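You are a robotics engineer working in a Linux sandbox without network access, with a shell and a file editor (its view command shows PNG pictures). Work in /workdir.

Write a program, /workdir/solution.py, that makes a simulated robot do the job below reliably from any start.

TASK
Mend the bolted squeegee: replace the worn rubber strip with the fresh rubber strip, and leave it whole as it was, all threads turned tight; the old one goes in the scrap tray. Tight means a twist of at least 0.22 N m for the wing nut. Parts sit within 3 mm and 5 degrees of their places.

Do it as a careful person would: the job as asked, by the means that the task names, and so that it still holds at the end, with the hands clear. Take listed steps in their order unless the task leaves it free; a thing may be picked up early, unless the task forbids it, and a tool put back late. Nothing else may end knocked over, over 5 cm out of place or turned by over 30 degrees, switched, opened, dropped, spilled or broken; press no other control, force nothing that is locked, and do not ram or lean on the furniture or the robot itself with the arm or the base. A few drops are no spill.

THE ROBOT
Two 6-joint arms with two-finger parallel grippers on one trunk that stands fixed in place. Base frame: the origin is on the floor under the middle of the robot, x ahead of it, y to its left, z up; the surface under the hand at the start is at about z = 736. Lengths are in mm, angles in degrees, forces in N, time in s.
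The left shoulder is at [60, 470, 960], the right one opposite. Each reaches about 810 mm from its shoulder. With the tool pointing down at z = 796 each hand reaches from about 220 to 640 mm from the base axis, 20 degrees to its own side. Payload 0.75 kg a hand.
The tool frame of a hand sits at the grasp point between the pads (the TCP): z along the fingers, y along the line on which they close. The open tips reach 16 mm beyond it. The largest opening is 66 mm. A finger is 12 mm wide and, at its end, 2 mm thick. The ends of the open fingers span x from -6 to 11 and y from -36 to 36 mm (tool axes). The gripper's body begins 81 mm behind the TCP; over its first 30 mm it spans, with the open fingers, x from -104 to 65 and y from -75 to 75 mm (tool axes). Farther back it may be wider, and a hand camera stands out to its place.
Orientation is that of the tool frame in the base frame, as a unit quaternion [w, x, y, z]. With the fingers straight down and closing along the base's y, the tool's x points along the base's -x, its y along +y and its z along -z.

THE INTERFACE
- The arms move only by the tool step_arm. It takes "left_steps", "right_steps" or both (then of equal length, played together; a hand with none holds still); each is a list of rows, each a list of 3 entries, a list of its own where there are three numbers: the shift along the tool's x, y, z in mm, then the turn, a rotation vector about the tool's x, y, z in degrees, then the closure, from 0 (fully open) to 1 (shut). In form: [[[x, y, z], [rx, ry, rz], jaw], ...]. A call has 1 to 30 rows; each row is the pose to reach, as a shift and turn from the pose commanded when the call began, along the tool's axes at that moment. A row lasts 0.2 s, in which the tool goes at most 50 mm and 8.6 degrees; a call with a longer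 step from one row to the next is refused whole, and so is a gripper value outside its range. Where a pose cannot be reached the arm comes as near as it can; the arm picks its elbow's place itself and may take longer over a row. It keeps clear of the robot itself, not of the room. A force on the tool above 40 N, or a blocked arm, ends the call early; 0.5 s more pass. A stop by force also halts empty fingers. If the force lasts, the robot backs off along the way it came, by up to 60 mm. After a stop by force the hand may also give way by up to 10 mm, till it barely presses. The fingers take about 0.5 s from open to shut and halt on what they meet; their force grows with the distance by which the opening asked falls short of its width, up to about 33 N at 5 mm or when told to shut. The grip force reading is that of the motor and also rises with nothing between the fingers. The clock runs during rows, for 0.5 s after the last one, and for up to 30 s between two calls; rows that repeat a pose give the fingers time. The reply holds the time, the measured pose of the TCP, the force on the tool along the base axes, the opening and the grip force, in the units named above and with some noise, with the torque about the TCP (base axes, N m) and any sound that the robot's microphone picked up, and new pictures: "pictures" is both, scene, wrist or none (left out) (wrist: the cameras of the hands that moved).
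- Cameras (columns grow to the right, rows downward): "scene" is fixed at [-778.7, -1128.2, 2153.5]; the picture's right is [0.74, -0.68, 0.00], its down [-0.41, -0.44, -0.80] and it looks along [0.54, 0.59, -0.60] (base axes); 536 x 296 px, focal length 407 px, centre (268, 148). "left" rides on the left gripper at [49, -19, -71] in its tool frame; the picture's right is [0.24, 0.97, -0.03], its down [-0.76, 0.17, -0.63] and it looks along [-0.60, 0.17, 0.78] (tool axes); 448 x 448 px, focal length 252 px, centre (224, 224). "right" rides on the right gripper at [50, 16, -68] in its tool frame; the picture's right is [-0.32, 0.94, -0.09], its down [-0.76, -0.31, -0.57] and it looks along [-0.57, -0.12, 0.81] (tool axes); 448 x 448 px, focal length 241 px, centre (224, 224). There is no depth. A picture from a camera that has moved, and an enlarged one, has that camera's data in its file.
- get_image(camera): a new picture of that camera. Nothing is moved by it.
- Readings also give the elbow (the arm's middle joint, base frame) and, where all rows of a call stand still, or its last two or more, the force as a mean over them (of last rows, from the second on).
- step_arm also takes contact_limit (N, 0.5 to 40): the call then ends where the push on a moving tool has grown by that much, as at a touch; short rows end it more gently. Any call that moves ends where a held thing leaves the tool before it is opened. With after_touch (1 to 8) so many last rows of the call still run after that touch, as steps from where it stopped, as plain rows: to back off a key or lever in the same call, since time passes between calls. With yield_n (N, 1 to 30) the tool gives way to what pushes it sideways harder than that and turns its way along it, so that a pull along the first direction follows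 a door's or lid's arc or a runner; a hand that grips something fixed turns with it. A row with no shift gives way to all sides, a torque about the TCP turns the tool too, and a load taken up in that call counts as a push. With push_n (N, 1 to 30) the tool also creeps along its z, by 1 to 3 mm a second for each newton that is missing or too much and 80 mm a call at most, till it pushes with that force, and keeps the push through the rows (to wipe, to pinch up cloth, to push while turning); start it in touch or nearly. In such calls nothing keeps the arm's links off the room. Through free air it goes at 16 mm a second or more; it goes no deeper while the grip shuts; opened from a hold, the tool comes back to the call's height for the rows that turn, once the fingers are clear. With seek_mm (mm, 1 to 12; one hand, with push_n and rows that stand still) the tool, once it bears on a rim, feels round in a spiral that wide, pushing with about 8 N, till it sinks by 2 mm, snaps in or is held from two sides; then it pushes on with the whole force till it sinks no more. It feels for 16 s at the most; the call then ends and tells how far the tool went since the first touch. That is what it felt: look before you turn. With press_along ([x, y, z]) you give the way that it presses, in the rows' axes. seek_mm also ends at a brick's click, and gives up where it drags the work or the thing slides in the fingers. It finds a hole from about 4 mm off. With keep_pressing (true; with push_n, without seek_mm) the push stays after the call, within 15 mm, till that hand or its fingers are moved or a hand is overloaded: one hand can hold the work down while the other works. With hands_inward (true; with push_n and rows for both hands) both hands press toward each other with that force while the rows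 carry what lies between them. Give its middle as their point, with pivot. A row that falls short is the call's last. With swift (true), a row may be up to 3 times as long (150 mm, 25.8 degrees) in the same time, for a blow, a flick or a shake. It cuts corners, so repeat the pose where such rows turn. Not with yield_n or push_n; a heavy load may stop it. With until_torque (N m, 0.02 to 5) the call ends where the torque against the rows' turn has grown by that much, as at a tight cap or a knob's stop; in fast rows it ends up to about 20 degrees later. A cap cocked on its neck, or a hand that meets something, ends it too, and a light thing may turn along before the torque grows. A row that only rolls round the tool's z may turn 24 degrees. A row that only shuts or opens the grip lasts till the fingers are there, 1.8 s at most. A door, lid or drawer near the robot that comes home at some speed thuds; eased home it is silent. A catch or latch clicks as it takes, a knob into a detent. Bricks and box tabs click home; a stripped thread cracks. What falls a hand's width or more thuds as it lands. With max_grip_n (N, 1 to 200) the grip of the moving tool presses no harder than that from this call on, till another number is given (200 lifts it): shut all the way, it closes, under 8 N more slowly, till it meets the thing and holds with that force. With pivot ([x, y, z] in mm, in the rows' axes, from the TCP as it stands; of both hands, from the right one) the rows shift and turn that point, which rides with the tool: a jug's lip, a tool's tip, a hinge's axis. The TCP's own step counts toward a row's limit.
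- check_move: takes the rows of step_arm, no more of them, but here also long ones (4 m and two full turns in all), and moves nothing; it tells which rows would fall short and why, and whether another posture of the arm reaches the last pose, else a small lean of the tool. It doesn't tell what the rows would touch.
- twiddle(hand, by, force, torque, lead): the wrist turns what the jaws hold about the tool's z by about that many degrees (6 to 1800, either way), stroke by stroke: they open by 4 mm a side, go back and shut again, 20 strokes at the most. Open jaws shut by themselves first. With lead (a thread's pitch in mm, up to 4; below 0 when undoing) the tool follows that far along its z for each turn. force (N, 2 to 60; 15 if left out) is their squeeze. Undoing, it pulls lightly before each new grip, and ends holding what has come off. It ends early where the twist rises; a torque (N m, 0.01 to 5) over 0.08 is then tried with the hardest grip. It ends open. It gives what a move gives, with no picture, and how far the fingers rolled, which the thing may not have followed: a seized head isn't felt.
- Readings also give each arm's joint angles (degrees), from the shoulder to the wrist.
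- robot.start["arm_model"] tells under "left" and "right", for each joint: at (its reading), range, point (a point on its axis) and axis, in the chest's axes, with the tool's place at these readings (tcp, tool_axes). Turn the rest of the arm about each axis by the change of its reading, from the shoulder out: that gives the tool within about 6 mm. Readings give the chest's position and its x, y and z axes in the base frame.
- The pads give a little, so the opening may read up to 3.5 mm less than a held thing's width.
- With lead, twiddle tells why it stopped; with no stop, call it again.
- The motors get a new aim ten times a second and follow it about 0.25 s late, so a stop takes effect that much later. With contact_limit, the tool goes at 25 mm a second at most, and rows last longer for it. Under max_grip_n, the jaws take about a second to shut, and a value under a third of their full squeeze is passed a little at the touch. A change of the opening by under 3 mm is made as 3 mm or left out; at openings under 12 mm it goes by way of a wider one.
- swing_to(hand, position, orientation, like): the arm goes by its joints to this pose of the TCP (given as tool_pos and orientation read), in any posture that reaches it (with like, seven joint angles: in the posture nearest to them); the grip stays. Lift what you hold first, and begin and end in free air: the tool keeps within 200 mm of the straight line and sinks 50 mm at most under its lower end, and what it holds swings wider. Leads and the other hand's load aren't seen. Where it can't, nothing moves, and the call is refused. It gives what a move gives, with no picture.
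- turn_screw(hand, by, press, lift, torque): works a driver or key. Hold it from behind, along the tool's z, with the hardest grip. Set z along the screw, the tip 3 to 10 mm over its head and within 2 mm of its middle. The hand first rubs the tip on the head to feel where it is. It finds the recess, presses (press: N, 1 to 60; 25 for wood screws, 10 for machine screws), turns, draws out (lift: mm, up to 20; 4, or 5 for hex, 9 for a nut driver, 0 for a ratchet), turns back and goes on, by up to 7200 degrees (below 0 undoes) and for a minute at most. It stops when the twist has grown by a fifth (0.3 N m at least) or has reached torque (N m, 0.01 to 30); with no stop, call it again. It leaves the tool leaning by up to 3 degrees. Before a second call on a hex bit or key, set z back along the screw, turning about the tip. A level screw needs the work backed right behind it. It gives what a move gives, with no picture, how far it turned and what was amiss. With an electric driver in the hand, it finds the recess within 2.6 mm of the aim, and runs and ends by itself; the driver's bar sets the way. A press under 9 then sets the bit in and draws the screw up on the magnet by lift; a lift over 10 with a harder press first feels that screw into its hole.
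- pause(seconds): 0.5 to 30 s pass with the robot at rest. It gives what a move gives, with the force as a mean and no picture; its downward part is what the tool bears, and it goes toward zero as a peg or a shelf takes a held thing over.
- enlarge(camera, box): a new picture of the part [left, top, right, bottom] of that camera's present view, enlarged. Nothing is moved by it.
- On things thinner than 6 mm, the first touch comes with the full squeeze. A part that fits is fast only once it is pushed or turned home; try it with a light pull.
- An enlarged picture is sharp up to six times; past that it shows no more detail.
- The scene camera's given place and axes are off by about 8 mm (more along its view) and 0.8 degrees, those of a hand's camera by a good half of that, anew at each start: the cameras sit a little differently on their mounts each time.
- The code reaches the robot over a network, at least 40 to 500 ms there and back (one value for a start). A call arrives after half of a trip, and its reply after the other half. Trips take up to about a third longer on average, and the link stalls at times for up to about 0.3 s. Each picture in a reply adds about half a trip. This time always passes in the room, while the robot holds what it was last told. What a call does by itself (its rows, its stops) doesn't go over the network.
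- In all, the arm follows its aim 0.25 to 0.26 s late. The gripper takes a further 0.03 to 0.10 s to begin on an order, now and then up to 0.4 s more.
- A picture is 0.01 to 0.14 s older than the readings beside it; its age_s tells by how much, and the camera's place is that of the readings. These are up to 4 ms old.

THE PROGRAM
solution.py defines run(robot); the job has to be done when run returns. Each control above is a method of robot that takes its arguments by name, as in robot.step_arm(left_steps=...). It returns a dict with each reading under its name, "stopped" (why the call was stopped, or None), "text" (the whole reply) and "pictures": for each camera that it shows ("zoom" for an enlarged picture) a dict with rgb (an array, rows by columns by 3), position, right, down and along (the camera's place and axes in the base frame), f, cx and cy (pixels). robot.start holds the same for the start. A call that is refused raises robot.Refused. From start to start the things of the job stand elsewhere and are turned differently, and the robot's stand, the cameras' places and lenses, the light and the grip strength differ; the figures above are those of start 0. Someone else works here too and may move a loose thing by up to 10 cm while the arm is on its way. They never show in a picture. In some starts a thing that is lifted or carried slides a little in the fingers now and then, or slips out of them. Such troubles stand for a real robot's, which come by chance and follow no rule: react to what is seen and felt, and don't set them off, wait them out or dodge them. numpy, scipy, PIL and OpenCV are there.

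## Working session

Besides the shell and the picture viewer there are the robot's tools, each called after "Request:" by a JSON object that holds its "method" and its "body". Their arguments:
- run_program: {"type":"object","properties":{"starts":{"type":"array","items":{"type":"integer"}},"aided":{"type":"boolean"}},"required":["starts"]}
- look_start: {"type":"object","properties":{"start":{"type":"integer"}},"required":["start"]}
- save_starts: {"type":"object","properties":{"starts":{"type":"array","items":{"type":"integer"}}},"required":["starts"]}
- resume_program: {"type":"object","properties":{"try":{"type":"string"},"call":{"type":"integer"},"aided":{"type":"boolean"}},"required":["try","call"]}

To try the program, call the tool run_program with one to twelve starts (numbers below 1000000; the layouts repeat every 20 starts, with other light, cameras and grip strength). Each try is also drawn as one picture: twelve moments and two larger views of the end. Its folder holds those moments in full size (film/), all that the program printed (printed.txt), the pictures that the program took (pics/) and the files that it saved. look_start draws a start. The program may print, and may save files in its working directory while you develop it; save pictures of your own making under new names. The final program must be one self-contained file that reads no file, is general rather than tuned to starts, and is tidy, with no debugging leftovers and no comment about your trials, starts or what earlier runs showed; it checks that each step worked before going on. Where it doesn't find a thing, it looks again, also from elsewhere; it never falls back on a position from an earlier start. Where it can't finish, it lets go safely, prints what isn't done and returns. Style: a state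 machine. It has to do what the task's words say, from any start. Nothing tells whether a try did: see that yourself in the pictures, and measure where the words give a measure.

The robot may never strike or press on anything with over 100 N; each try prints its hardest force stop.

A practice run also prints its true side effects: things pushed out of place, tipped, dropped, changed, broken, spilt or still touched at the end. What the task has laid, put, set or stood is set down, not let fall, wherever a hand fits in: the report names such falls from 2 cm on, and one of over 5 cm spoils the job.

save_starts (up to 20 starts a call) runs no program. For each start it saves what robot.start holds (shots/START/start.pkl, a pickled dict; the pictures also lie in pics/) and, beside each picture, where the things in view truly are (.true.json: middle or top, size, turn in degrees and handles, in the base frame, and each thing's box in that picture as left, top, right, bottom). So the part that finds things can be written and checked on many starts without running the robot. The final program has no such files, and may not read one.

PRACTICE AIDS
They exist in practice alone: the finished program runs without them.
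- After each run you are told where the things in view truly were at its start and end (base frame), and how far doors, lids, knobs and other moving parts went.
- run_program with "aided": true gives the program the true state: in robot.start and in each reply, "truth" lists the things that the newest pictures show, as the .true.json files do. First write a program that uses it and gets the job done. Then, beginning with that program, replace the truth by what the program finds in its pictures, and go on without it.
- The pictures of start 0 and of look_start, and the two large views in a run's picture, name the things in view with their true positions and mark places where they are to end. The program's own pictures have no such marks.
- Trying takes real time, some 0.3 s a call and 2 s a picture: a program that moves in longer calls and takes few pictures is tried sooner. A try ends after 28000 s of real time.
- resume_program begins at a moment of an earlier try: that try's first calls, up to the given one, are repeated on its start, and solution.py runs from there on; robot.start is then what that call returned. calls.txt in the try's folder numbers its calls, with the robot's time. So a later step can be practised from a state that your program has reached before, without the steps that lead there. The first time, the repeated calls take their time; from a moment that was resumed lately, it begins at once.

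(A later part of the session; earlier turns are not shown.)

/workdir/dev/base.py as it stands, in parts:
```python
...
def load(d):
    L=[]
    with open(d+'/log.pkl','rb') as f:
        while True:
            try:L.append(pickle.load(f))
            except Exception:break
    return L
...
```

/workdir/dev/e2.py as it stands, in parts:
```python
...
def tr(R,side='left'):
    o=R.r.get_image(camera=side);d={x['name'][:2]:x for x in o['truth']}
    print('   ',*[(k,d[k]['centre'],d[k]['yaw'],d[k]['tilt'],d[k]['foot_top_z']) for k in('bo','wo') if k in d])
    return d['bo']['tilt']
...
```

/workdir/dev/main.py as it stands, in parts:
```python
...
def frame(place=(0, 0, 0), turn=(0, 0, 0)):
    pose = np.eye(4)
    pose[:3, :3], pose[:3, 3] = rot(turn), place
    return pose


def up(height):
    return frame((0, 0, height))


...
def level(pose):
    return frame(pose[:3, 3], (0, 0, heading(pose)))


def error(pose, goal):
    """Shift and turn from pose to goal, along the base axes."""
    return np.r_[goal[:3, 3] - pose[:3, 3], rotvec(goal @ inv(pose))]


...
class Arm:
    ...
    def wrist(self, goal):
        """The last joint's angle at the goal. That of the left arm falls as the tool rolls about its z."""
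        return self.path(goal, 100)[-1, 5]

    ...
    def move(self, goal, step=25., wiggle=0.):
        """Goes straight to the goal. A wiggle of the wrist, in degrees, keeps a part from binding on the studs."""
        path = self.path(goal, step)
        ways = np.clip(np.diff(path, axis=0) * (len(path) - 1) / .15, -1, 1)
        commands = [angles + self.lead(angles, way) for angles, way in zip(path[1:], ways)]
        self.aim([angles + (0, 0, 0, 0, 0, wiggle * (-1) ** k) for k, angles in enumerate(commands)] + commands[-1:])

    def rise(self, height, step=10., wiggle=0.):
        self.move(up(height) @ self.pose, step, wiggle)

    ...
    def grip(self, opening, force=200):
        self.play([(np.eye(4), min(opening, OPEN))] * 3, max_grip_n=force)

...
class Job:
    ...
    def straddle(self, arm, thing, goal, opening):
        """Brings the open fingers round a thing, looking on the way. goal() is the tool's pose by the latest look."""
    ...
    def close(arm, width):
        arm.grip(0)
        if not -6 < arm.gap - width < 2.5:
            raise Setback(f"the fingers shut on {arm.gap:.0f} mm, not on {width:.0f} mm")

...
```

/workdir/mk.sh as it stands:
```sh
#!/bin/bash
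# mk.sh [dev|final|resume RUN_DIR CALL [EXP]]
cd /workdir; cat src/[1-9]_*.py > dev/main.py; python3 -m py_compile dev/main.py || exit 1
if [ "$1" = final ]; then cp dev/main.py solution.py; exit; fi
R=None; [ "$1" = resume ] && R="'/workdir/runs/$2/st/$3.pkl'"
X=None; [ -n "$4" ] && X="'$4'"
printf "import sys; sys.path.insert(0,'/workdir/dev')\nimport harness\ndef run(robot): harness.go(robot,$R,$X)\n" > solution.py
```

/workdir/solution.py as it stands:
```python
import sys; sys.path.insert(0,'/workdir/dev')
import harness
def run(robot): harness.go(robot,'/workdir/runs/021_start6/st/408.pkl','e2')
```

View /workdir/start0/pics/000_scene.png

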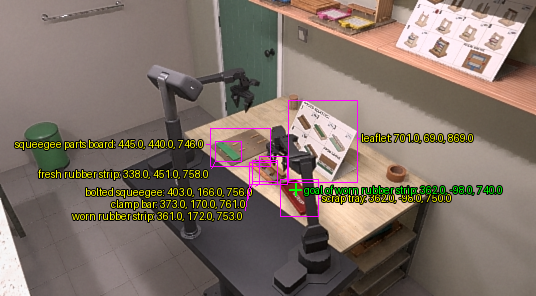

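```bash
cd /workdir && cat runs/022_start6/out.txt | grep -v "true\|move\|settle" | cut -c1-200 | head -60; ls runs/022_start6 runs/022_start6/pics | head -40
```

```text
TRIAL (0, 0, 0, 0, 0, 4) 0.3 2
412   SEE squeegee 0.82  [390.5 122.8 729. ] h -41.9 d [ 0.1  0.4  0.2  0.1 -0.3 -0. ] 
415   SEE squeegee 0.73  [389.7 122.4 728.3] h -41.9 d [-0.8 -0.4 -0.7  0.1 -0.1  0. ] 
417 l grip 0 44.5
7 [-0.9  0.8  5.8  0.3  0.2  0.6]    ('bo', [417.0, 105.0, 750.0], -131.0, 0, [731.0, 769.0]) ('wo', [388.0, 130.0, 750.0], -131.0, 1, [742.0, 757.0])
11 [-1.   0.5  8.9  0.4  0.3 -0.3]    ('bo', [417.0, 105.0, 751.0], -131.0, 2, [731.0, 771.0]) ('wo', [388.0, 131.0, 752.0], -132.0, 1, [745.0, 760.0])
15 [-2.7  1.3 12.4  0.4  0.4  0.8]    ('bo', [416.0, 106.0, 753.0], -130.0, 4, [731.0, 774.0]) ('wo', [386.0, 131.0, 756.0], -131.0, 0, [748.0, 764.0])
423 l grip 58 58.5
TRIAL (0, 0, 0, 0, 0, 4) 0.07 2
426   SEE squeegee 0.77  [392.2 119.3 727.8] h -42.5 d [ 2.5 -3.1 -0.6 -0.   0.3 -0.6] 
429   SEE squeegee 0.81  [392.1 119.7 728.2] h -42.2 d [-0.1  0.4  0.5 -0.1 -0.1  0.3] 
433 l grip 0 44.5
7 [-0.9  0.2  6.   0.2  0.1  0.5]    ('bo', [421.0, 101.0, 750.0], -131.0, 0, [731.0, 769.0]) ('wo', [392.0, 126.0, 750.0], -131.0, 2, [742.0, 758.0])
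11 [-0.4 -0.2  9.6  0.1  0.2  0.4]    ('bo', [421.0, 100.0, 751.0], -131.0, 1, [731.0, 770.0]) ('wo', [392.0, 126.0, 753.0], -132.0, 2, [744.0, 762.0])
15 [-2.7  1.8 11.6  0.7  0.5 -0.7]    ('bo', [419.0, 102.0, 751.0], -132.0, 2, [731.0, 771.0]) ('wo', [390.0, 128.0, 755.0], -133.0, 1, [747.0, 764.0])
19 [ 0.5 -1.4 18.5 -0.1  0.  -0.3]    ('bo', [421.0, 99.0, 754.0], -132.0, 6, [731.0, 777.0]) ('wo', [393.0, 125.0, 762.0], -132.0, 2, [754.0, 771.0])
450 l grip 58 58.5
TRIAL (0, 0, 0, 0, 0, 7) 0.2 2
453   SEE squeegee 0.90  [393.  118.1 728.5] h -41.7 d [ 0.9 -1.6  0.3  0.1 -0.3  0.5] 
456   SEE squeegee 0.88  [392.4 118.  728.1] h -41.7 d [-0.6 -0.2 -0.4 -0.1 -0.3  0.1] 
458 l grip 0 44.5
7 [-0.4 -0.6  6.3  0.1  0.2  0.6]    ('bo', [421.0, 100.0, 750.0], -130.0, 0, [731.0, 769.0]) ('wo', [392.0, 125.0, 751.0], -131.0, 0, [743.0, 758.0])
11 [-2.   2.6  8.   0.6  0.3 -0.9]    ('bo', [419.0, 102.0, 750.0], -133.0, 0, [731.0, 769.0]) ('wo', [390.0, 128.0, 752.0], -132.0, 1, [745.0, 760.0])
15 [ 0.8 -1.5 14.1 -0.2 -0.1  0.9]    ('bo', [422.0, 99.0, 753.0], -131.0, 4, [731.0, 775.0]) ('wo', [393.0, 125.0, 758.0], -130.0, 0, [750.0, 766.0])
465 l grip 58 58.5
TRIAL (0, 0, 0, 0, 0, 11) 0.2 2
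468   SEE squeegee 0.82  [392.4 118.2 728.1] h -41.6 d [-0.   0.2 -0.   0.   0.2  0.1] 
471   SEE squeegee 0.77  [392.2 118.4 728.4] h -41.6 d [-0.2  0.1  0.3 -0.1 -0.2 -0. ] 
473 l grip 0 44.5
7 [-1.1  0.2  5.2  0.3  0.2  0.6]    ('bo', [421.0, 101.0, 750.0], -130.0, 0, [731.0, 769.0]) ('wo', [391.0, 126.0, 750.0], -131.0, 2, [742.0, 758.0])
11 [-1.1  0.3  8.5  0.3  0.2 -0.8]    ('bo', [420.0, 100.0, 751.0], -131.0, 1, [731.0, 770.0]) ('wo', [391.0, 126.0, 753.0], -132.0, 2, [745.0, 761.0])
15 [-1.7  0.9 12.8  0.4  0.4  0.6]    ('bo', [420.0, 102.0, 753.0], -130.0, 4, [731.0, 774.0]) ('wo', [390.0, 127.0, 757.0], -131.0, 1, [749.0, 765.0])
480 l grip 58 58.5
TRIAL (0, 0, 0, 0, 0, 2) 0.07 2
483   SEE squeegee 0.85  [391.8 118.1 728. ] h -41.9 d [-0.4 -0.2 -0.4  0.2  0.1 -0.3] 
486   SEE squeegee 0.83  [391.4 118.3 728.3] h -41.8 d [-0.5  0.2  0.3  0.1 -0.1  0.1] 
487 l grip 0 44.5
7 [ 0.1 -0.3  6.3  0.1  0.   0.6]    ('bo', [421.0, 100.0, 750.0], -131.0, 0, [731.0, 769.0]) ('wo', [391.0, 125.0, 750.0], -131.0, 1, [742.0, 758.0])
11 [-2.7  1.9  8.5  0.5  0.4 -0.8]    ('bo', [418.0, 101.0, 750.0], -132.0, 0, [731.0, 769.0]) ('wo', [389.0, 128.0, 752.0], -132.0, 0, [744.0, 759.0])
15 [ 1.2 -2.1 15.   0.  -0.2  0.8]    ('bo', [422.0, 98.0, 753.0], -131.0, 4, [731.0, 774.0]) ('wo', [393.0, 124.0, 758.0], -130.0, 1, [751.0, 766.0])
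500 l grip 58 57.7
TRIAL (0, 0, 0, 0, 0, 8) 0.07 4
503   SEE squeegee 0.87  [395.2 114.8 728.4] h -41.4 d [ 3.9 -3.5  0.1 -0.  -0.2  0.4] 
506   SEE squeegee 0.87  [394.9 115.  728.1] h -41.3 d [-0.3  0.2 -0.3 -0.  -0.3  0.1] 
507 l grip 0 44.5
7 [-0.7  0.5  6.5  0.3  0.2  0.7]    ('bo', [423.0, 98.0, 750.0], -129.0, 0, [731.0, 769.0]) ('wo', [393.0, 123.0, 750.0], -130.0, 0, [742.0, 757.0])
11 [-2.   1.7  8.4  0.4  0.4 -1. ]    ('bo', [421.0, 98.0, 750.0], -133.0, 0, [731.0, 769.0]) ('wo', [392.0, 125.0, 752.0], -132.0, 0, [744.0, 759.0])
15 [ 0.5 -1.1 15.   0.1  0.1  0.7]    ('bo', [424.0, 97.0, 753.0], -131.0, 4, [731.0, 774.0]) ('wo', [394.0, 122.0, 758.0], -130.0, 0, [750.0, 766.0])
520 l grip 58 58.2
END cpu 3.851858737
runs/022_start6:
calls.txt
film
film.png
fits.pkl
log.pkl
out.txt
pics
printed.txt
solution.py
st

runs/022_start6/pics:
457_left.json
457_left.png
461_left.json
461_left.png
464_left.json
464_left.png
468_left.json
468_left.png
470_left.json
470_left.png
473_left.json
473_left.png
479_left.json
479_left.png
482_left.json
482_left.png
488_left.json
488_left.png
494_left.json
494_left.png
499_left.json
499_left.png
507_left.json
507_left.png
512_left.json
512_left.png
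515_left.json
```

```bash
cd /workdir && ls dev; for r in 017 018 019 020; do echo == $r; grep -v "  true\|move\|settle\|SEE" runs/${r}_start0/out.txt | cut -c1-190 | head -24; done
```

```text
__pycache__
ba.py
base.py
core.py
crop.py
e1.py
e2.py
harness.py
lg.py
limit
main.py
mm.py
o.pkl
o2.pkl
ov.py
raw.py
show.py
spins.py
sub.py
t1.py
t10.py
t11.py
t12.py
t13.py
t14.py
t2.py
t3.py
t4.py
t5.py
t6.py
t7.py
t8.py
t9.py
vis.py
== 017
423 === STATE pick fresh strip
431 l grip 0 48.5
    bo [391.0, 153.0, 756.0] -92.0 0 [736.0, 777.0]
    fr [338.0, 451.0, 779.0] -96.0 1 [770.0, 789.0]
    wo [348.0, 156.0, 753.0] -93.0 0 [748.0, 757.0]
    bo [391.0, 153.0, 756.0] -92.0 0 [736.0, 777.0]
    fr [321.0, 98.0, 845.0] 180.0 2 [835.0, 855.0]
    wo [348.0, 156.0, 753.0] -93.0 0 [748.0, 757.0]
END cpu 0.3627996480000001
== 018
TRIAL 0 2.0 1.0 0
434 l grip 0 48.8
8 [-0.4 -0.1  7.2  0.1  0.   0.7]
    ('bo', [391.0, 154.0, 756.0], -92.0, 0, [736.0, 777.0]) ('wo', [348.0, 156.0, 756.0], -92.0, 1, [748.0, 765.0])
16 [-1.   0.8 13.1  0.3  0.2  0.5]
    ('bo', [391.0, 155.0, 757.0], -92.0, 1, [736.0, 778.0]) ('wo', [348.0, 157.0, 761.0], -92.0, 0, [751.0, 770.0])
24 [-0.9  0.8 21.5  0.1  0.2 -0.6]
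    ('bo', [390.0, 154.0, 759.0], -94.0, 4, [736.0, 783.0]) ('wo', [348.0, 156.0, 767.0], -93.0, 0, [756.0, 778.0])
    ('bo', [391.0, 155.0, 756.0], -93.0, 0, [736.0, 777.0]) ('wo', [348.0, 156.0, 753.0], -92.0, 1, [748.0, 758.0])
440 l grip 62 61.8
TRIAL 0 2.0 0.4 0
452 l grip 0 48.8
8 [-0.8  0.5  7.8  0.2  0.1  0.4]
    ('bo', [391.0, 154.0, 756.0], -92.0, 0, [736.0, 777.0]) ('wo', [348.0, 156.0, 757.0], -92.0, 1, [748.0, 766.0])
16 [-0.3 -0.8 15.7 -0.1  0.2  0.5]
    ('bo', [391.0, 154.0, 756.0], -91.0, 0, [736.0, 777.0]) ('wo', [348.0, 155.0, 764.0], -92.0, 1, [755.0, 773.0])
24 [-0.6  0.2 21.7  0.2 -0.   0.4]
    ('bo', [390.0, 155.0, 760.0], -92.0, 4, [736.0, 784.0]) ('wo', [348.0, 156.0, 770.0], -92.0, 1, [760.0, 780.0])
    ('bo', [390.0, 155.0, 756.0], -92.0, 0, [736.0, 777.0]) ('wo', [347.0, 156.0, 753.0], -92.0, 1, [748.0, 758.0])
461 l grip 62 61.8
TRIAL 0 0 1.0 0
470 l grip 0 48.8
8 [-0.9  0.6  7.1  0.2  0.2  0. ]
    ('bo', [390.0, 155.0, 756.0], -92.0, 0, [736.0, 777.0]) ('wo', [347.0, 157.0, 757.0], -92.0, 1, [748.0, 766.0])
== 019
TRIAL (0, 0, 0, 0, 0, 3) 0.12 4
433 l grip 0 48.8
12 [-0.7 -0.4 12.1  0.   0.1 -0.9]    ('bo', [391.0, 152.0, 756.0], -94.0, 0, [736.0, 777.0]) ('wo', [348.0, 155.0, 761.0], -93.0, 0, [751.0, 770.0])
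20 [ 0.3  0.5 20.   0.1 -0.1  0.9]    ('bo', [391.0, 155.0, 756.0], -92.0, 0, [736.0, 777.0]) ('wo', [349.0, 156.0, 768.0], -92.0, 1, [759.0, 778.0])
27 [-0.2 -0.2 27.9  0.  -0.   0.6]    ('bo', [391.0, 153.0, 756.0], -92.0, 0, [736.0, 777.0]) ('wo', [349.0, 155.0, 776.0], -92.0, 1, [766.0, 785.0])
    ('bo', [390.0, 155.0, 756.0], -92.0, 0, [736.0, 777.0]) ('wo', [348.0, 156.0, 753.0], -93.0, 1, [748.0, 758.0])
449 l grip 62 61.8
TRIAL (0, 0, 0, 0, 0, 4) 0.25 2
458 l grip 0 48.8
12 [-0.4 -0.3 12.5  0.  -0.   0.4]    ('bo', [390.0, 154.0, 756.0], -92.0, 0, [736.0, 777.0]) ('wo', [348.0, 156.0, 761.0], -92.0, 0, [752.0, 770.0])
20 [-0.4 -0.7 19.7 -0.1 -0.1 -0.6]    ('bo', [390.0, 153.0, 756.0], -93.0, 0, [736.0, 777.0]) ('wo', [348.0, 155.0, 768.0], -93.0, 0, [759.0, 777.0])
27 [ 0.3 -1.1 27.5 -0.1 -0.1 -0.3]    ('bo', [391.0, 153.0, 756.0], -93.0, 0, [736.0, 777.0]) ('wo', [348.0, 155.0, 776.0], -93.0, 0, [767.0, 785.0])
    ('bo', [389.0, 155.0, 756.0], -92.0, 0, [736.0, 777.0]) ('wo', [347.0, 158.0, 753.0], -92.0, 0, [748.0, 758.0])
468 l grip 62 61.8
TRIAL (0, 0, 0, 0, 0, 4) 0.5 2
478 l grip 0 48.8
12 [-0.4  0.4 11.7  0.1  0.   0.5]    ('bo', [389.0, 157.0, 756.0], -91.0, 0, [736.0, 777.0]) ('wo', [346.0, 158.0, 760.0], -92.0, 0, [750.0, 769.0])
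20 [-0.5 -0.9 20.4 -0.1 -0.   0.9]    ('bo', [389.0, 155.0, 756.0], -92.0, 0, [736.0, 777.0]) ('wo', [346.0, 156.0, 769.0], -92.0, 0, [759.0, 778.0])
27 [-0.  -0.1 26.4  0.  -0.  -0.9]    ('bo', [390.0, 155.0, 756.0], -93.0, 0, [736.0, 777.0]) ('wo', [347.0, 157.0, 775.0], -93.0, 0, [765.0, 784.0])
    ('bo', [388.0, 157.0, 756.0], -92.0, 0, [736.0, 777.0]) ('wo', [345.0, 158.0, 753.0], -92.0, 1, [748.0, 758.0])
485 l grip 62 61.8
TRIAL (3, 0, 0, 0, 0, 0) 0.25 2
496 l grip 0 48.8
12 [-0.6 -0.1 11.1  0.2  0.3  0.2]    ('bo', [387.0, 156.0, 756.0], -92.0, 0, [736.0, 777.0]) ('wo', [344.0, 158.0, 759.0], -92.0, 1, [750.0, 769.0])
== 020
423 === STATE pick worn strip
433 l grip 0 48.5
442 === STATE hand_over worn strip
447 camera True [ 51.2  12.9 -67.7]
462 r grip 0 48.5
463 l grip 66 65.9
465 === STATE scrap worn strip
474 r grip 58 57.7
477 === STATE pick fresh strip
486 l grip 0 48.5
489 === STATE fit_on fresh strip
508 l grip 58 58.5
510 === STATE pick clamp bar
521 l grip 0 24.1
524 === STATE fit_on clamp bar
539 l grip 34 34.0
541 === STATE pick wing nut
552 l grip 0 33.3
555 === STATE fit_on wing nut
570 press 5 [366.3 229.8 793. ]
572 roll 290 q5 -139 tw 0.11 0.28 [365.9 229.5 791.9] 33.3
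573 press 0 [365.9 229.5 791.9]
574 l grip 43 43.3
576 !!! SETBACK fit_on the wing nut is not where it was
```

```bash
cd /workdir && python3 - <<'E'
import json,numpy as np
for s in range(20):
    t=json.load(open(f'shots/{s}/pics/000_scene.true.json'))['things']
    d={x['name']:x for x in t}
    b=d.get('bolted squeegee');c=d.get('clamp bar');tr=d.get('scrap tray');bo=d.get('squeegee parts board')
    print(s,b and (b['centre'][:2],b['yaw']+90,b['size'][0]),'bar',c and c['centre'][:2],'tray',tr and (tr['centre'][:2],tr['yaw']),'board',bo and (bo['centre'][:2],bo['yaw']))
E
```

```text
0 ([403.0, 166.0], -8.0, 203.0) bar [373.0, 170.0] tray ([362.0, -98.0], -108.0) board ([445.0, 440.0], -96.0)
1 ([430.0, 34.0], -36.0, 210.0) bar [405.0, 53.0] tray ([469.0, -267.0], -84.0) board ([505.0, 328.0], -94.0)
2 ([437.0, 70.0], -7.0, 203.0) bar [406.0, 74.0] tray ([429.0, -253.0], -100.0) board ([500.0, 338.0], -94.0)
3 ([376.0, 126.0], 23.0, 188.0) bar [350.0, 115.0] tray ([445.0, -141.0], -99.0) board ([463.0, 429.0], -88.0)
4 ([380.0, 146.0], 6.0, 189.0) bar [352.0, 143.0] tray ([459.0, -194.0], -106.0) board ([516.0, 381.0], -93.0)
5 ([380.0, 206.0], 17.0, 197.0) bar [352.0, 198.0] tray ([415.0, -68.0], -83.0) board ([396.0, 462.0], -85.0)
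6 ([411.0, 94.0], -53.0, 186.0) bar [394.0, 116.0] tray ([443.0, -277.0], -105.0) board ([502.0, 327.0], -93.0)
7 ([350.0, 106.0], -11.0, 209.0) bar [319.0, 112.0] tray ([507.0, -186.0], -90.0) board ([474.0, 426.0], -92.0)
8 ([407.0, 35.0], -33.0, 189.0) bar [383.0, 50.0] tray ([437.0, -241.0], -112.0) board ([495.0, 339.0], -95.0)
9 ([362.0, 126.0], 4.0, 198.0) bar [333.0, 124.0] tray ([464.0, -153.0], -80.0) board ([381.0, 446.0], -84.0)
10 ([394.0, 103.0], -27.0, 206.0) bar [366.0, 117.0] tray ([456.0, -145.0], -58.0) board ([426.0, 389.0], -83.0)
11 ([408.0, 100.0], 21.0, 190.0) bar [381.0, 90.0] tray ([505.0, -180.0], -86.0) board ([521.0, 403.0], -92.0)
12 ([429.0, 164.0], 1.0, 208.0) bar [398.0, 163.0] tray ([460.0, -130.0], -99.0) board ([501.0, 484.0], -92.0)
13 ([456.0, 86.0], 22.0, 208.0) bar [427.0, 74.0] tray ([528.0, -178.0], -95.0) board ([524.0, 413.0], -86.0)
14 ([352.0, 179.0], 8.0, 188.0) bar [324.0, 175.0] tray ([352.0, -89.0], -89.0) board ([335.0, 472.0], -84.0)
15 ([388.0, 157.0], 8.0, 190.0) bar [360.0, 153.0] tray ([519.0, -139.0], -83.0) board ([435.0, 455.0], -86.0)
16 ([346.0, 265.0], 24.0, 215.0) bar [317.0, 252.0] tray ([445.0, -63.0], -68.0) board ([434.0, 551.0], -85.0)
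17 ([346.0, 103.0], 18.0, 207.0) bar [316.0, 93.0] tray ([392.0, -184.0], -109.0) board ([412.0, 392.0], -89.0)
18 ([442.0, 110.0], -25.0, 202.0) bar [414.0, 123.0] tray ([469.0, -168.0], -94.0) board ([490.0, 419.0], -88.0)
19 ([400.0, 274.0], -27.0, 213.0) bar [371.0, 288.0] tray ([463.0, -79.0], -108.0) board ([456.0, 531.0], -99.0)
```

```bash
cd /workdir && cat dev/e1.py; grep -v "  true\|move\|settle\|SEE" runs/018_start0/out.txt | cut -c1-190 | tail -n +30; cat dev/base.py; ls runs/021_start6/st runs/021_start14/st | tr '\n' ' '
```

```text
from main import *
def tr(R,side='left'):
    o=R.r.get_image(camera=side)
    for x in o['truth']:
        if x['name'][:2] in('bo','wo','fr'): print('   ',x['name'][:2],x['centre'],x['yaw'],x['tilt'],x['foot_top_z'])
def go(j,R):
    s,L,Rr=j.scene,j.left,j.right
    j.part=s.fresh
    try: j.pick()
    except Setback as e: print(e)
    tr(R)
    j.travel(L,over(up(s.table),(330,100,130),0))
    L.look();tr(R)
    Rr.move(over(up(s.table),(300,-300,260)))
    Rr.move(j.handier(Rr,frame((330,-100,s.table+130),(-100,0,0))))
    v=Rr.look()
    Rr.zoom(v,s.fresh.pose[:3,3],140)
476 l grip 62 61.8
TRIAL 35 2.0 0.5 3.5
487 l grip 0 48.5
8 [-1.1  1.1  6.9 -3.5  0.1  0.2]
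    ('bo', [389.0, 156.0, 756.0], -92.0, 0, [736.0, 777.0]) ('wo', [346.0, 157.0, 757.0], -92.0, 4, [748.0, 766.0])
16 [ 0.2  0.6 15.3 -3.4 -0.  -0.7]
    ('bo', [390.0, 155.0, 757.0], -92.0, 0, [736.0, 777.0]) ('wo', [347.0, 157.0, 762.0], -92.0, 9, [750.0, 774.0])
24 [-0.5  0.8 23.1 -3.6  0.2  0.6]
    ('bo', [389.0, 156.0, 761.0], -91.0, 6, [736.0, 786.0]) ('wo', [347.0, 157.0, 769.0], -91.0, 9, [757.0, 781.0])
    ('bo', [388.0, 155.0, 756.0], -92.0, 0, [736.0, 777.0]) ('wo', [346.0, 157.0, 753.0], -92.0, 2, [748.0, 758.0])
493 l grip 62 62.5
TRIAL 35 0 1.0 3.5
503 l grip 0 48.5
8 [-0.2  0.8  7.9 -3.4  0.1  0.1]
    ('bo', [389.0, 155.0, 756.0], -92.0, 0, [736.0, 777.0]) ('wo', [347.0, 157.0, 757.0], -92.0, 4, [748.0, 766.0])
16 [-1.1  1.1 14.  -3.2  0.3  0.1]
    ('bo', [388.0, 156.0, 757.0], -92.0, 1, [736.0, 778.0]) ('wo', [346.0, 158.0, 761.0], -92.0, 8, [749.0, 772.0])
24 [ 0.7  0.4 24.2 -3.4  0.1 -0. ]
    ('bo', [389.0, 156.0, 760.0], -92.0, 4, [736.0, 784.0]) ('wo', [347.0, 157.0, 769.0], -92.0, 11, [756.0, 782.0])
    ('bo', [389.0, 155.0, 756.0], -92.0, 0, [736.0, 777.0]) ('wo', [346.0, 156.0, 753.0], -92.0, 1, [748.0, 758.0])
509 l grip 62 62.2
END cpu 2.022771459
import numpy as np, pickle, os, time
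from scipy.spatial.transform import Rotation as Rot
np.set_printoptions(precision=2,suppress=True,linewidth=200)
def q2R(q): return Rot.from_quat([q[1],q[2],q[3],q[0]]).as_matrix()
def R2q(R):
    x,y,z,w=Rot.from_matrix(R).as_quat(); return [float(w),float(x),float(y),float(z)]
def rv2R(v): return Rot.from_rotvec(v,degrees=True).as_matrix()
def R2rv(R): return Rot.from_matrix(R).as_rotvec(degrees=True)
def mk(R=np.eye(3),p=(0,0,0)):
    T=np.eye(4);T[:3,:3]=R;T[:3,3]=p;return T
inv=np.linalg.inv
DOWN=np.diag([-1.,1,-1])
def pose(p,yaw,pitch=0):
    return mk(rv2R([0,0,yaw])@rv2R([0,pitch,0])@DOWN,p)
IDX=[0,1,3,4,5,6]
class Kin:
    def __init__(s,start,h):
        m=start['arm_model'][h]; c=np.array(start['chest position'])
        s.q0=np.array(m['at'])[IDX]; s.pt=np.array(m['point'])[IDX]+c; a=np.array(m['axis'])[IDX]; s.ax=a/np.linalg.norm(a,axis=1)[:,None]
        s.rng=np.array(m['range'])[IDX]
        s.T0=mk(Rot.from_matrix(np.array(m['tool_axes']).T).as_matrix(),np.array(m['tcp'])+c)
    def fk(s,q,jac=False):
        T=np.eye(4);A=[];P=[]
        for a,p,d in zip(s.ax,s.pt,q-s.q0):
            A.append(T[:3,:3]@a);P.append(T[:3,:3]@p+T[:3,3])
            R=rv2R(a*d);T=T@mk(R,p-R@p)
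        T=T@s.T0
        if not jac: return T
        A=np.array(A);P=np.array(P)
        return T,np.vstack([np.cross(A,T[:3,3]-P).T*np.pi/180,A.T])
    def ik(s,T,q):
        q=np.array(q,float)
        for i in range(50):
            F,J=s.fk(q,True); e=np.r_[T[:3,3]-F[:3,3],R2rv(T[:3,:3]@F[:3,:3].T)]
            if np.abs(e).max()<1e-3: break
            d=np.linalg.solve(J.T@J+1e-4*np.eye(6),J.T@e); q+=d*min(1,20/np.abs(d).max())
        return q
class Log:
    def __init__(s,robot): s.r=robot;s.start=robot.start;s.Refused=robot.Refused;s.f=open('log.pkl','wb');pickle.dump(('start',{},robot.start,{}),s.f);s.n=0;s.tag={}
    def __getattr__(s,n):
        def f(**kw):
            t=time.time();o=getattr(s.r,n)(**kw);s.n+=1;s.tag['real']=time.time()-t;pickle.dump((n,kw,o,dict(s.tag)),s.f);s.f.flush();return o
        return f
def load(d):
    L=[]
    with open(d+'/log.pkl','rb') as f:
        while True:
            try:L.append(pickle.load(f))
            except Exception:break
    return L
class Arm:
    def __init__(s,robot,h):
        s.r=robot;s.h=h;s.last=robot.start;s.kin=Kin(robot.start,h)
        s.cmd=s.T;s.jaw=0
    @property
    def T(s): return mk(q2R(s.last[s.h+'_orientation']),s.last[s.h+'_tool_pos'])
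    @property
    def q(s): return s.kin.ik(s.T,np.array(s.last[s.h+'_joint angles'])[IDX])
    def swing(s,T):
        s.r.tag['cmd']=T
        s.last=s.r.swing_to(hand=s.h,position=[float(x) for x in T[:3,3]],orientation=R2q(T[:3,:3]));s.cmd=T;s.show()
    def show(s):
        o=s.last;print(s.r.n,o['t'],'cmd',s.cmd[:3,3],'err',s.T[:3,3]-s.cmd[:3,3],R2rv(s.T[:3,:3]@s.cmd[:3,:3].T),'dq',s.kin.ik(s.cmd,s.q)-s.q,o[s.h+'_ft_force'],o[s.h+'_finger_gap'],o['stopped'])
    def rows(s,Ts,**kw):
        rows=[]
        for T in Ts:
            D=inv(s.cmd)@T;rows.append([[float(x) for x in D[:3,3]],[float(x) for x in R2rv(D[:3,:3])],s.jaw])
        s.r.tag['cmd']=Ts[-1]
        s.last=s.r.step_arm(**{s.h+'_steps':rows},**kw);s.cmd=Ts[-1];s.show();return s.last
    def go(s,T,step=30,hold=0,**kw):
        D=inv(s.cmd)@T;d=D[:3,3];rv=R2rv(D[:3,:3])
        n=int(max(1,np.ceil(np.linalg.norm(d)/step),np.ceil(np.linalg.norm(rv)/8)))
        return s.rows([s.cmd@mk(rv2R(rv*k/n),d*k/n) for k in range(1,n+1)]+[T]*hold,**kw)
runs/021_start14/st: 151.pkl 160.pkl 2.pkl 267.pkl 275.pkl 355.pkl 365.pkl 367.pkl 371.pkl 426.pkl 434.pkl 447.pkl 451.pkl 456.pkl 463.pkl 483.pkl 491.pkl 511.pkl 519.pkl 540.pkl 548.pkl 568.pkl 57.pkl 576.pkl 597.pkl  runs/021_start6/st: 130.pkl 139.pkl 2.pkl 248.pkl 257.pkl 36.pkl 377.pkl 386.pkl 400.pkl 408.pkl 428.pkl 436.pkl 457.pkl 465.pkl 486.pkl 494.pkl 514.pkl 522.pkl 543.pkl 551.pkl 572.pkl 580.pkl 600.pkl 608.pkl 629.pkl 
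```

```bash
cd /workdir && cat > dev/e3.py <<'E'
from main import *
from e2 import tr
def go(j,R):
    s,L=j.scene,j.left
    j.part=w=s.worn
    for y,pitch,lean,amp in TR:
        print('TRIAL',y,pitch,lean,amp)
        # tool x along the strip's +y or -y; pad centre (tool x=4.5, z=13) at y
        c=[level(w.pose)@frame((w.hold[0],y*s.scale,5.),(pitch,0,0))@frame(turn=(0,0,a))@frame(turn=(0,180,0))@frame((-4.5,0,-12)) for a in (90,-90)]
        off=inv(level(w.pose))@min(c,key=lambda g:abs(L.wrist(g)))
        print(off[:3,0])
        j.straddle(L,w,lambda:level(w.pose)@off,w.width+14);j.close(L,w.width);T0=L.pose
        piv=level(w.pose)@frame((0,100*np.sign(y)*s.scale,0))
        T1=piv@frame(turn=(-lean*np.sign(y),0,0))@inv(piv)@T0
        for h in (2,10,20):
            L.move(up(h)@T1,.4,amp)
            print(h,error(T0,L.pose),end='')
            if tr(R)>3: break
        L.move(T1,1.,2);L.move(T0,1.,2)
        L.grip(58);L.rise(30)
TR=((33,0,3.5,4),(31,0,3.5,4),(29,0,3.5,4),(-33,0,3.5,4),(33,-30,3.5,4),(31,-30,3.5,4))
E
./mk.sh resume 021_start6 408 e3
```

```text
(no output)
```

Request:
{"method": "resume_program", "body": {"try": "021_start6", "call": 408, "aided": true}}

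```text
start 6: the program ran to its end; ended at 808 s after 163 calls; force stops 0; side effects: none; picture: runs/023_start6/film.png
truly, at the start (base frame, mm): bolted squeegee middle [411.0, 94.0, 750.0], turned -143.0 degrees; fresh rubber strip middle [405.0, 332.0, 752.0], turned -93.0 degrees; clamp bar middle [394.0, 116.0, 755.0], turned -143.0 degrees; wing nut middle [446.0, 155.0, 770.0], turned 104.0 degrees; wing nut middle [394.0, 116.0, 769.0], turned -64.0 degrees; wing nut middle [342.0, 77.0, 768.0], turned -143.0 degrees; worn rubber strip middle [387.0, 125.0, 747.0], turned -143.0 degrees; scrap top [443.0, -277.0, 735.0], turned -105.0 degrees; scrap tray middle [443.0, -277.0, 746.0], turned -105.0 degrees; squeegee parts board middle [502.0, 327.0, 741.0], turned -93.0 degrees
truly, at the end (base frame, mm): bolted squeegee middle [426.0, 97.0, 750.0], turned -131.0 degrees; fresh rubber strip middle [405.0, 332.0, 752.0], turned -93.0 degrees; clamp bar middle [475.0, 327.0, 753.0], turned -93.0 degrees; worn rubber strip middle [396.0, 123.0, 747.0], turned -132.0 degrees; scrap top [443.0, -277.0, 735.0], turned -105.0 degrees; squeegee parts board middle [502.0, 327.0, 741.0], turned -93.0 degrees; scrap tray middle [443.0, -277.0, 746.0], turned -105.0 degrees; leaflet middle [767.0, 33.0, 864.0], turned -93.0 degrees
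553 l move [413.6 150.4 786. ] err [ 2.2 -1.4  3.  -0.6 -0.8
```

```bash
cd /workdir && grep -v "  true\|move\|settle\|SEE" runs/023_start6/out.txt | cut -c1-190
```

```text
TRIAL 33 0 3.5 4
[-0. -1. -0.]
420 l grip 0 44.2
2 [ 0.9  0.   4.8 -2.7  2.5  0.5]    ('bo', [419.0, 103.0, 750.0], -131.0, 0, [731.0, 769.0]) ('wo', [390.0, 129.0, 752.0], -131.0, 4, [744.0, 760.0])
10 [-0.9  2.5 12.4 -2.3  2.6 -0.7]    ('bo', [415.0, 106.0, 750.0], -133.0, 0, [731.0, 769.0]) ('wo', [387.0, 132.0, 760.0], -132.0, 4, [752.0, 768.0])
20 [ 1.7 -0.4 24.4 -2.6  2.4  0.3]    ('bo', [419.0, 103.0, 750.0], -131.0, 0, [731.0, 769.0]) ('wo', [390.0, 129.0, 770.0], -131.0, 1, [762.0, 778.0])
429 l grip 58 58.2
TRIAL 31 0 3.5 4
[-0. -1. -0.]
446 l grip 0 44.2
2 [ 0.3 -0.3  5.4 -2.6  2.5  0.6]    ('bo', [421.0, 101.0, 750.0], -130.0, 0, [731.0, 769.0]) ('wo', [391.0, 127.0, 752.0], -131.0, 4, [744.0, 761.0])
10 [-1.2  3.  12.1 -2.   2.7  0.2]    ('bo', [418.0, 104.0, 750.0], -131.0, 0, [731.0, 769.0]) ('wo', [389.0, 130.0, 759.0], -131.0, 3, [751.0, 767.0])
20 [ 2.1 -1.5 25.5 -2.8  2.3 -0.7]    ('bo', [422.0, 100.0, 750.0], -131.0, 0, [731.0, 769.0]) ('wo', [392.0, 126.0, 772.0], -132.0, 4, [764.0, 781.0])
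455 l grip 58 58.0
TRIAL 29 0 3.5 4
[-0. -1. -0.]
472 l grip 0 44.2
2 [ 0.3 -0.1  5.5 -2.4  2.5  0.5]    ('bo', [421.0, 101.0, 750.0], -131.0, 0, [731.0, 769.0]) ('wo', [391.0, 127.0, 752.0], -131.0, 4, [744.0, 760.0])
10 [-0.6  2.  12.8 -2.3  2.7  0.6]    ('bo', [420.0, 103.0, 750.0], -130.0, 0, [731.0, 769.0]) ('wo', [390.0, 129.0, 760.0], -131.0, 4, [752.0, 768.0])
20 [ 3.  -0.8 26.5 -2.7  2.  -0.4]    ('bo', [423.0, 100.0, 750.0], -131.0, 0, [731.0, 769.0]) ('wo', [394.0, 126.0, 774.0], -132.0, 4, [766.0, 782.0])
481 l grip 58 58.2
TRIAL -33 0 3.5 4
[-0.  1. -0.]
491 l grip 0 44.2
2 [ 0.3 -3.3  7.   2.6 -2.7  0.8]    ('bo', [423.0, 99.0, 750.0], -131.0, 0, [731.0, 769.0]) ('wo', [394.0, 124.0, 754.0], -131.0, 4, [745.0, 762.0])
10 [-1.8  0.2 12.5  2.9 -1.9 -0.5]    ('bo', [421.0, 101.0, 750.0], -132.0, 0, [731.0, 769.0]) ('wo', [392.0, 127.0, 759.0], -132.0, 3, [751.0, 767.0])
20 [-0.5 -0.9 23.5  2.8 -2.3 -0.3]    ('bo', [422.0, 100.0, 750.0], -132.0, 0, [731.0, 769.0]) ('wo', [393.0, 126.0, 771.0], -132.0, 4, [762.0, 779.0])
499 l grip 58 58.2
TRIAL 33 -30 3.5 4
[-0.  -0.9  0.5]
519 l grip 0 44.2
2 [ 1.2  0.   6.1 -2.8  2.  -0.5]    ('bo', [424.0, 98.0, 750.0], -133.0, 0, [731.0, 769.0]) ('wo', [396.0, 124.0, 753.0], -132.0, 3, [745.0, 761.0])
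10 [-1.1  2.4 11.3 -2.1  2.7 -0.5]    ('bo', [422.0, 101.0, 750.0], -133.0, 0, [731.0, 769.0]) ('wo', [393.0, 127.0, 758.0], -132.0, 4, [750.0, 766.0])
20 [-1.6  1.8 22.5 -2.   3.   0.7]    ('bo', [423.0, 100.0, 750.0], -131.0, 0, [731.0, 769.0]) ('wo', [393.0, 126.0, 770.0], -131.0, 4, [761.0, 778.0])
527 l grip 58 58.2
TRIAL 31 -30 3.5 4
[-0.  -0.9  0.5]
544 l grip 0 44.2
2 [ 1.4 -0.3  6.3 -2.9  1.8 -0.6]    ('bo', [427.0, 96.0, 750.0], -132.0, 0, [731.0, 769.0]) ('wo', [398.0, 122.0, 753.0], -132.0, 4, [745.0, 761.0])
10 [-1.   2.4 12.8 -2.2  2.5 -0.2]    ('bo', [424.0, 99.0, 750.0], -132.0, 0, [731.0, 769.0]) ('wo', [395.0, 125.0, 760.0], -132.0, 3, [752.0, 768.0])
20 [ 2.5 -0.3 24.6 -2.6  2.1  0.2]    ('bo', [428.0, 96.0, 750.0], -131.0, 0, [731.0, 769.0]) ('wo', [399.0, 122.0, 772.0], -131.0, 3, [764.0, 780.0])
552 l grip 58 58.2
END cpu 3.6477591289999998
```

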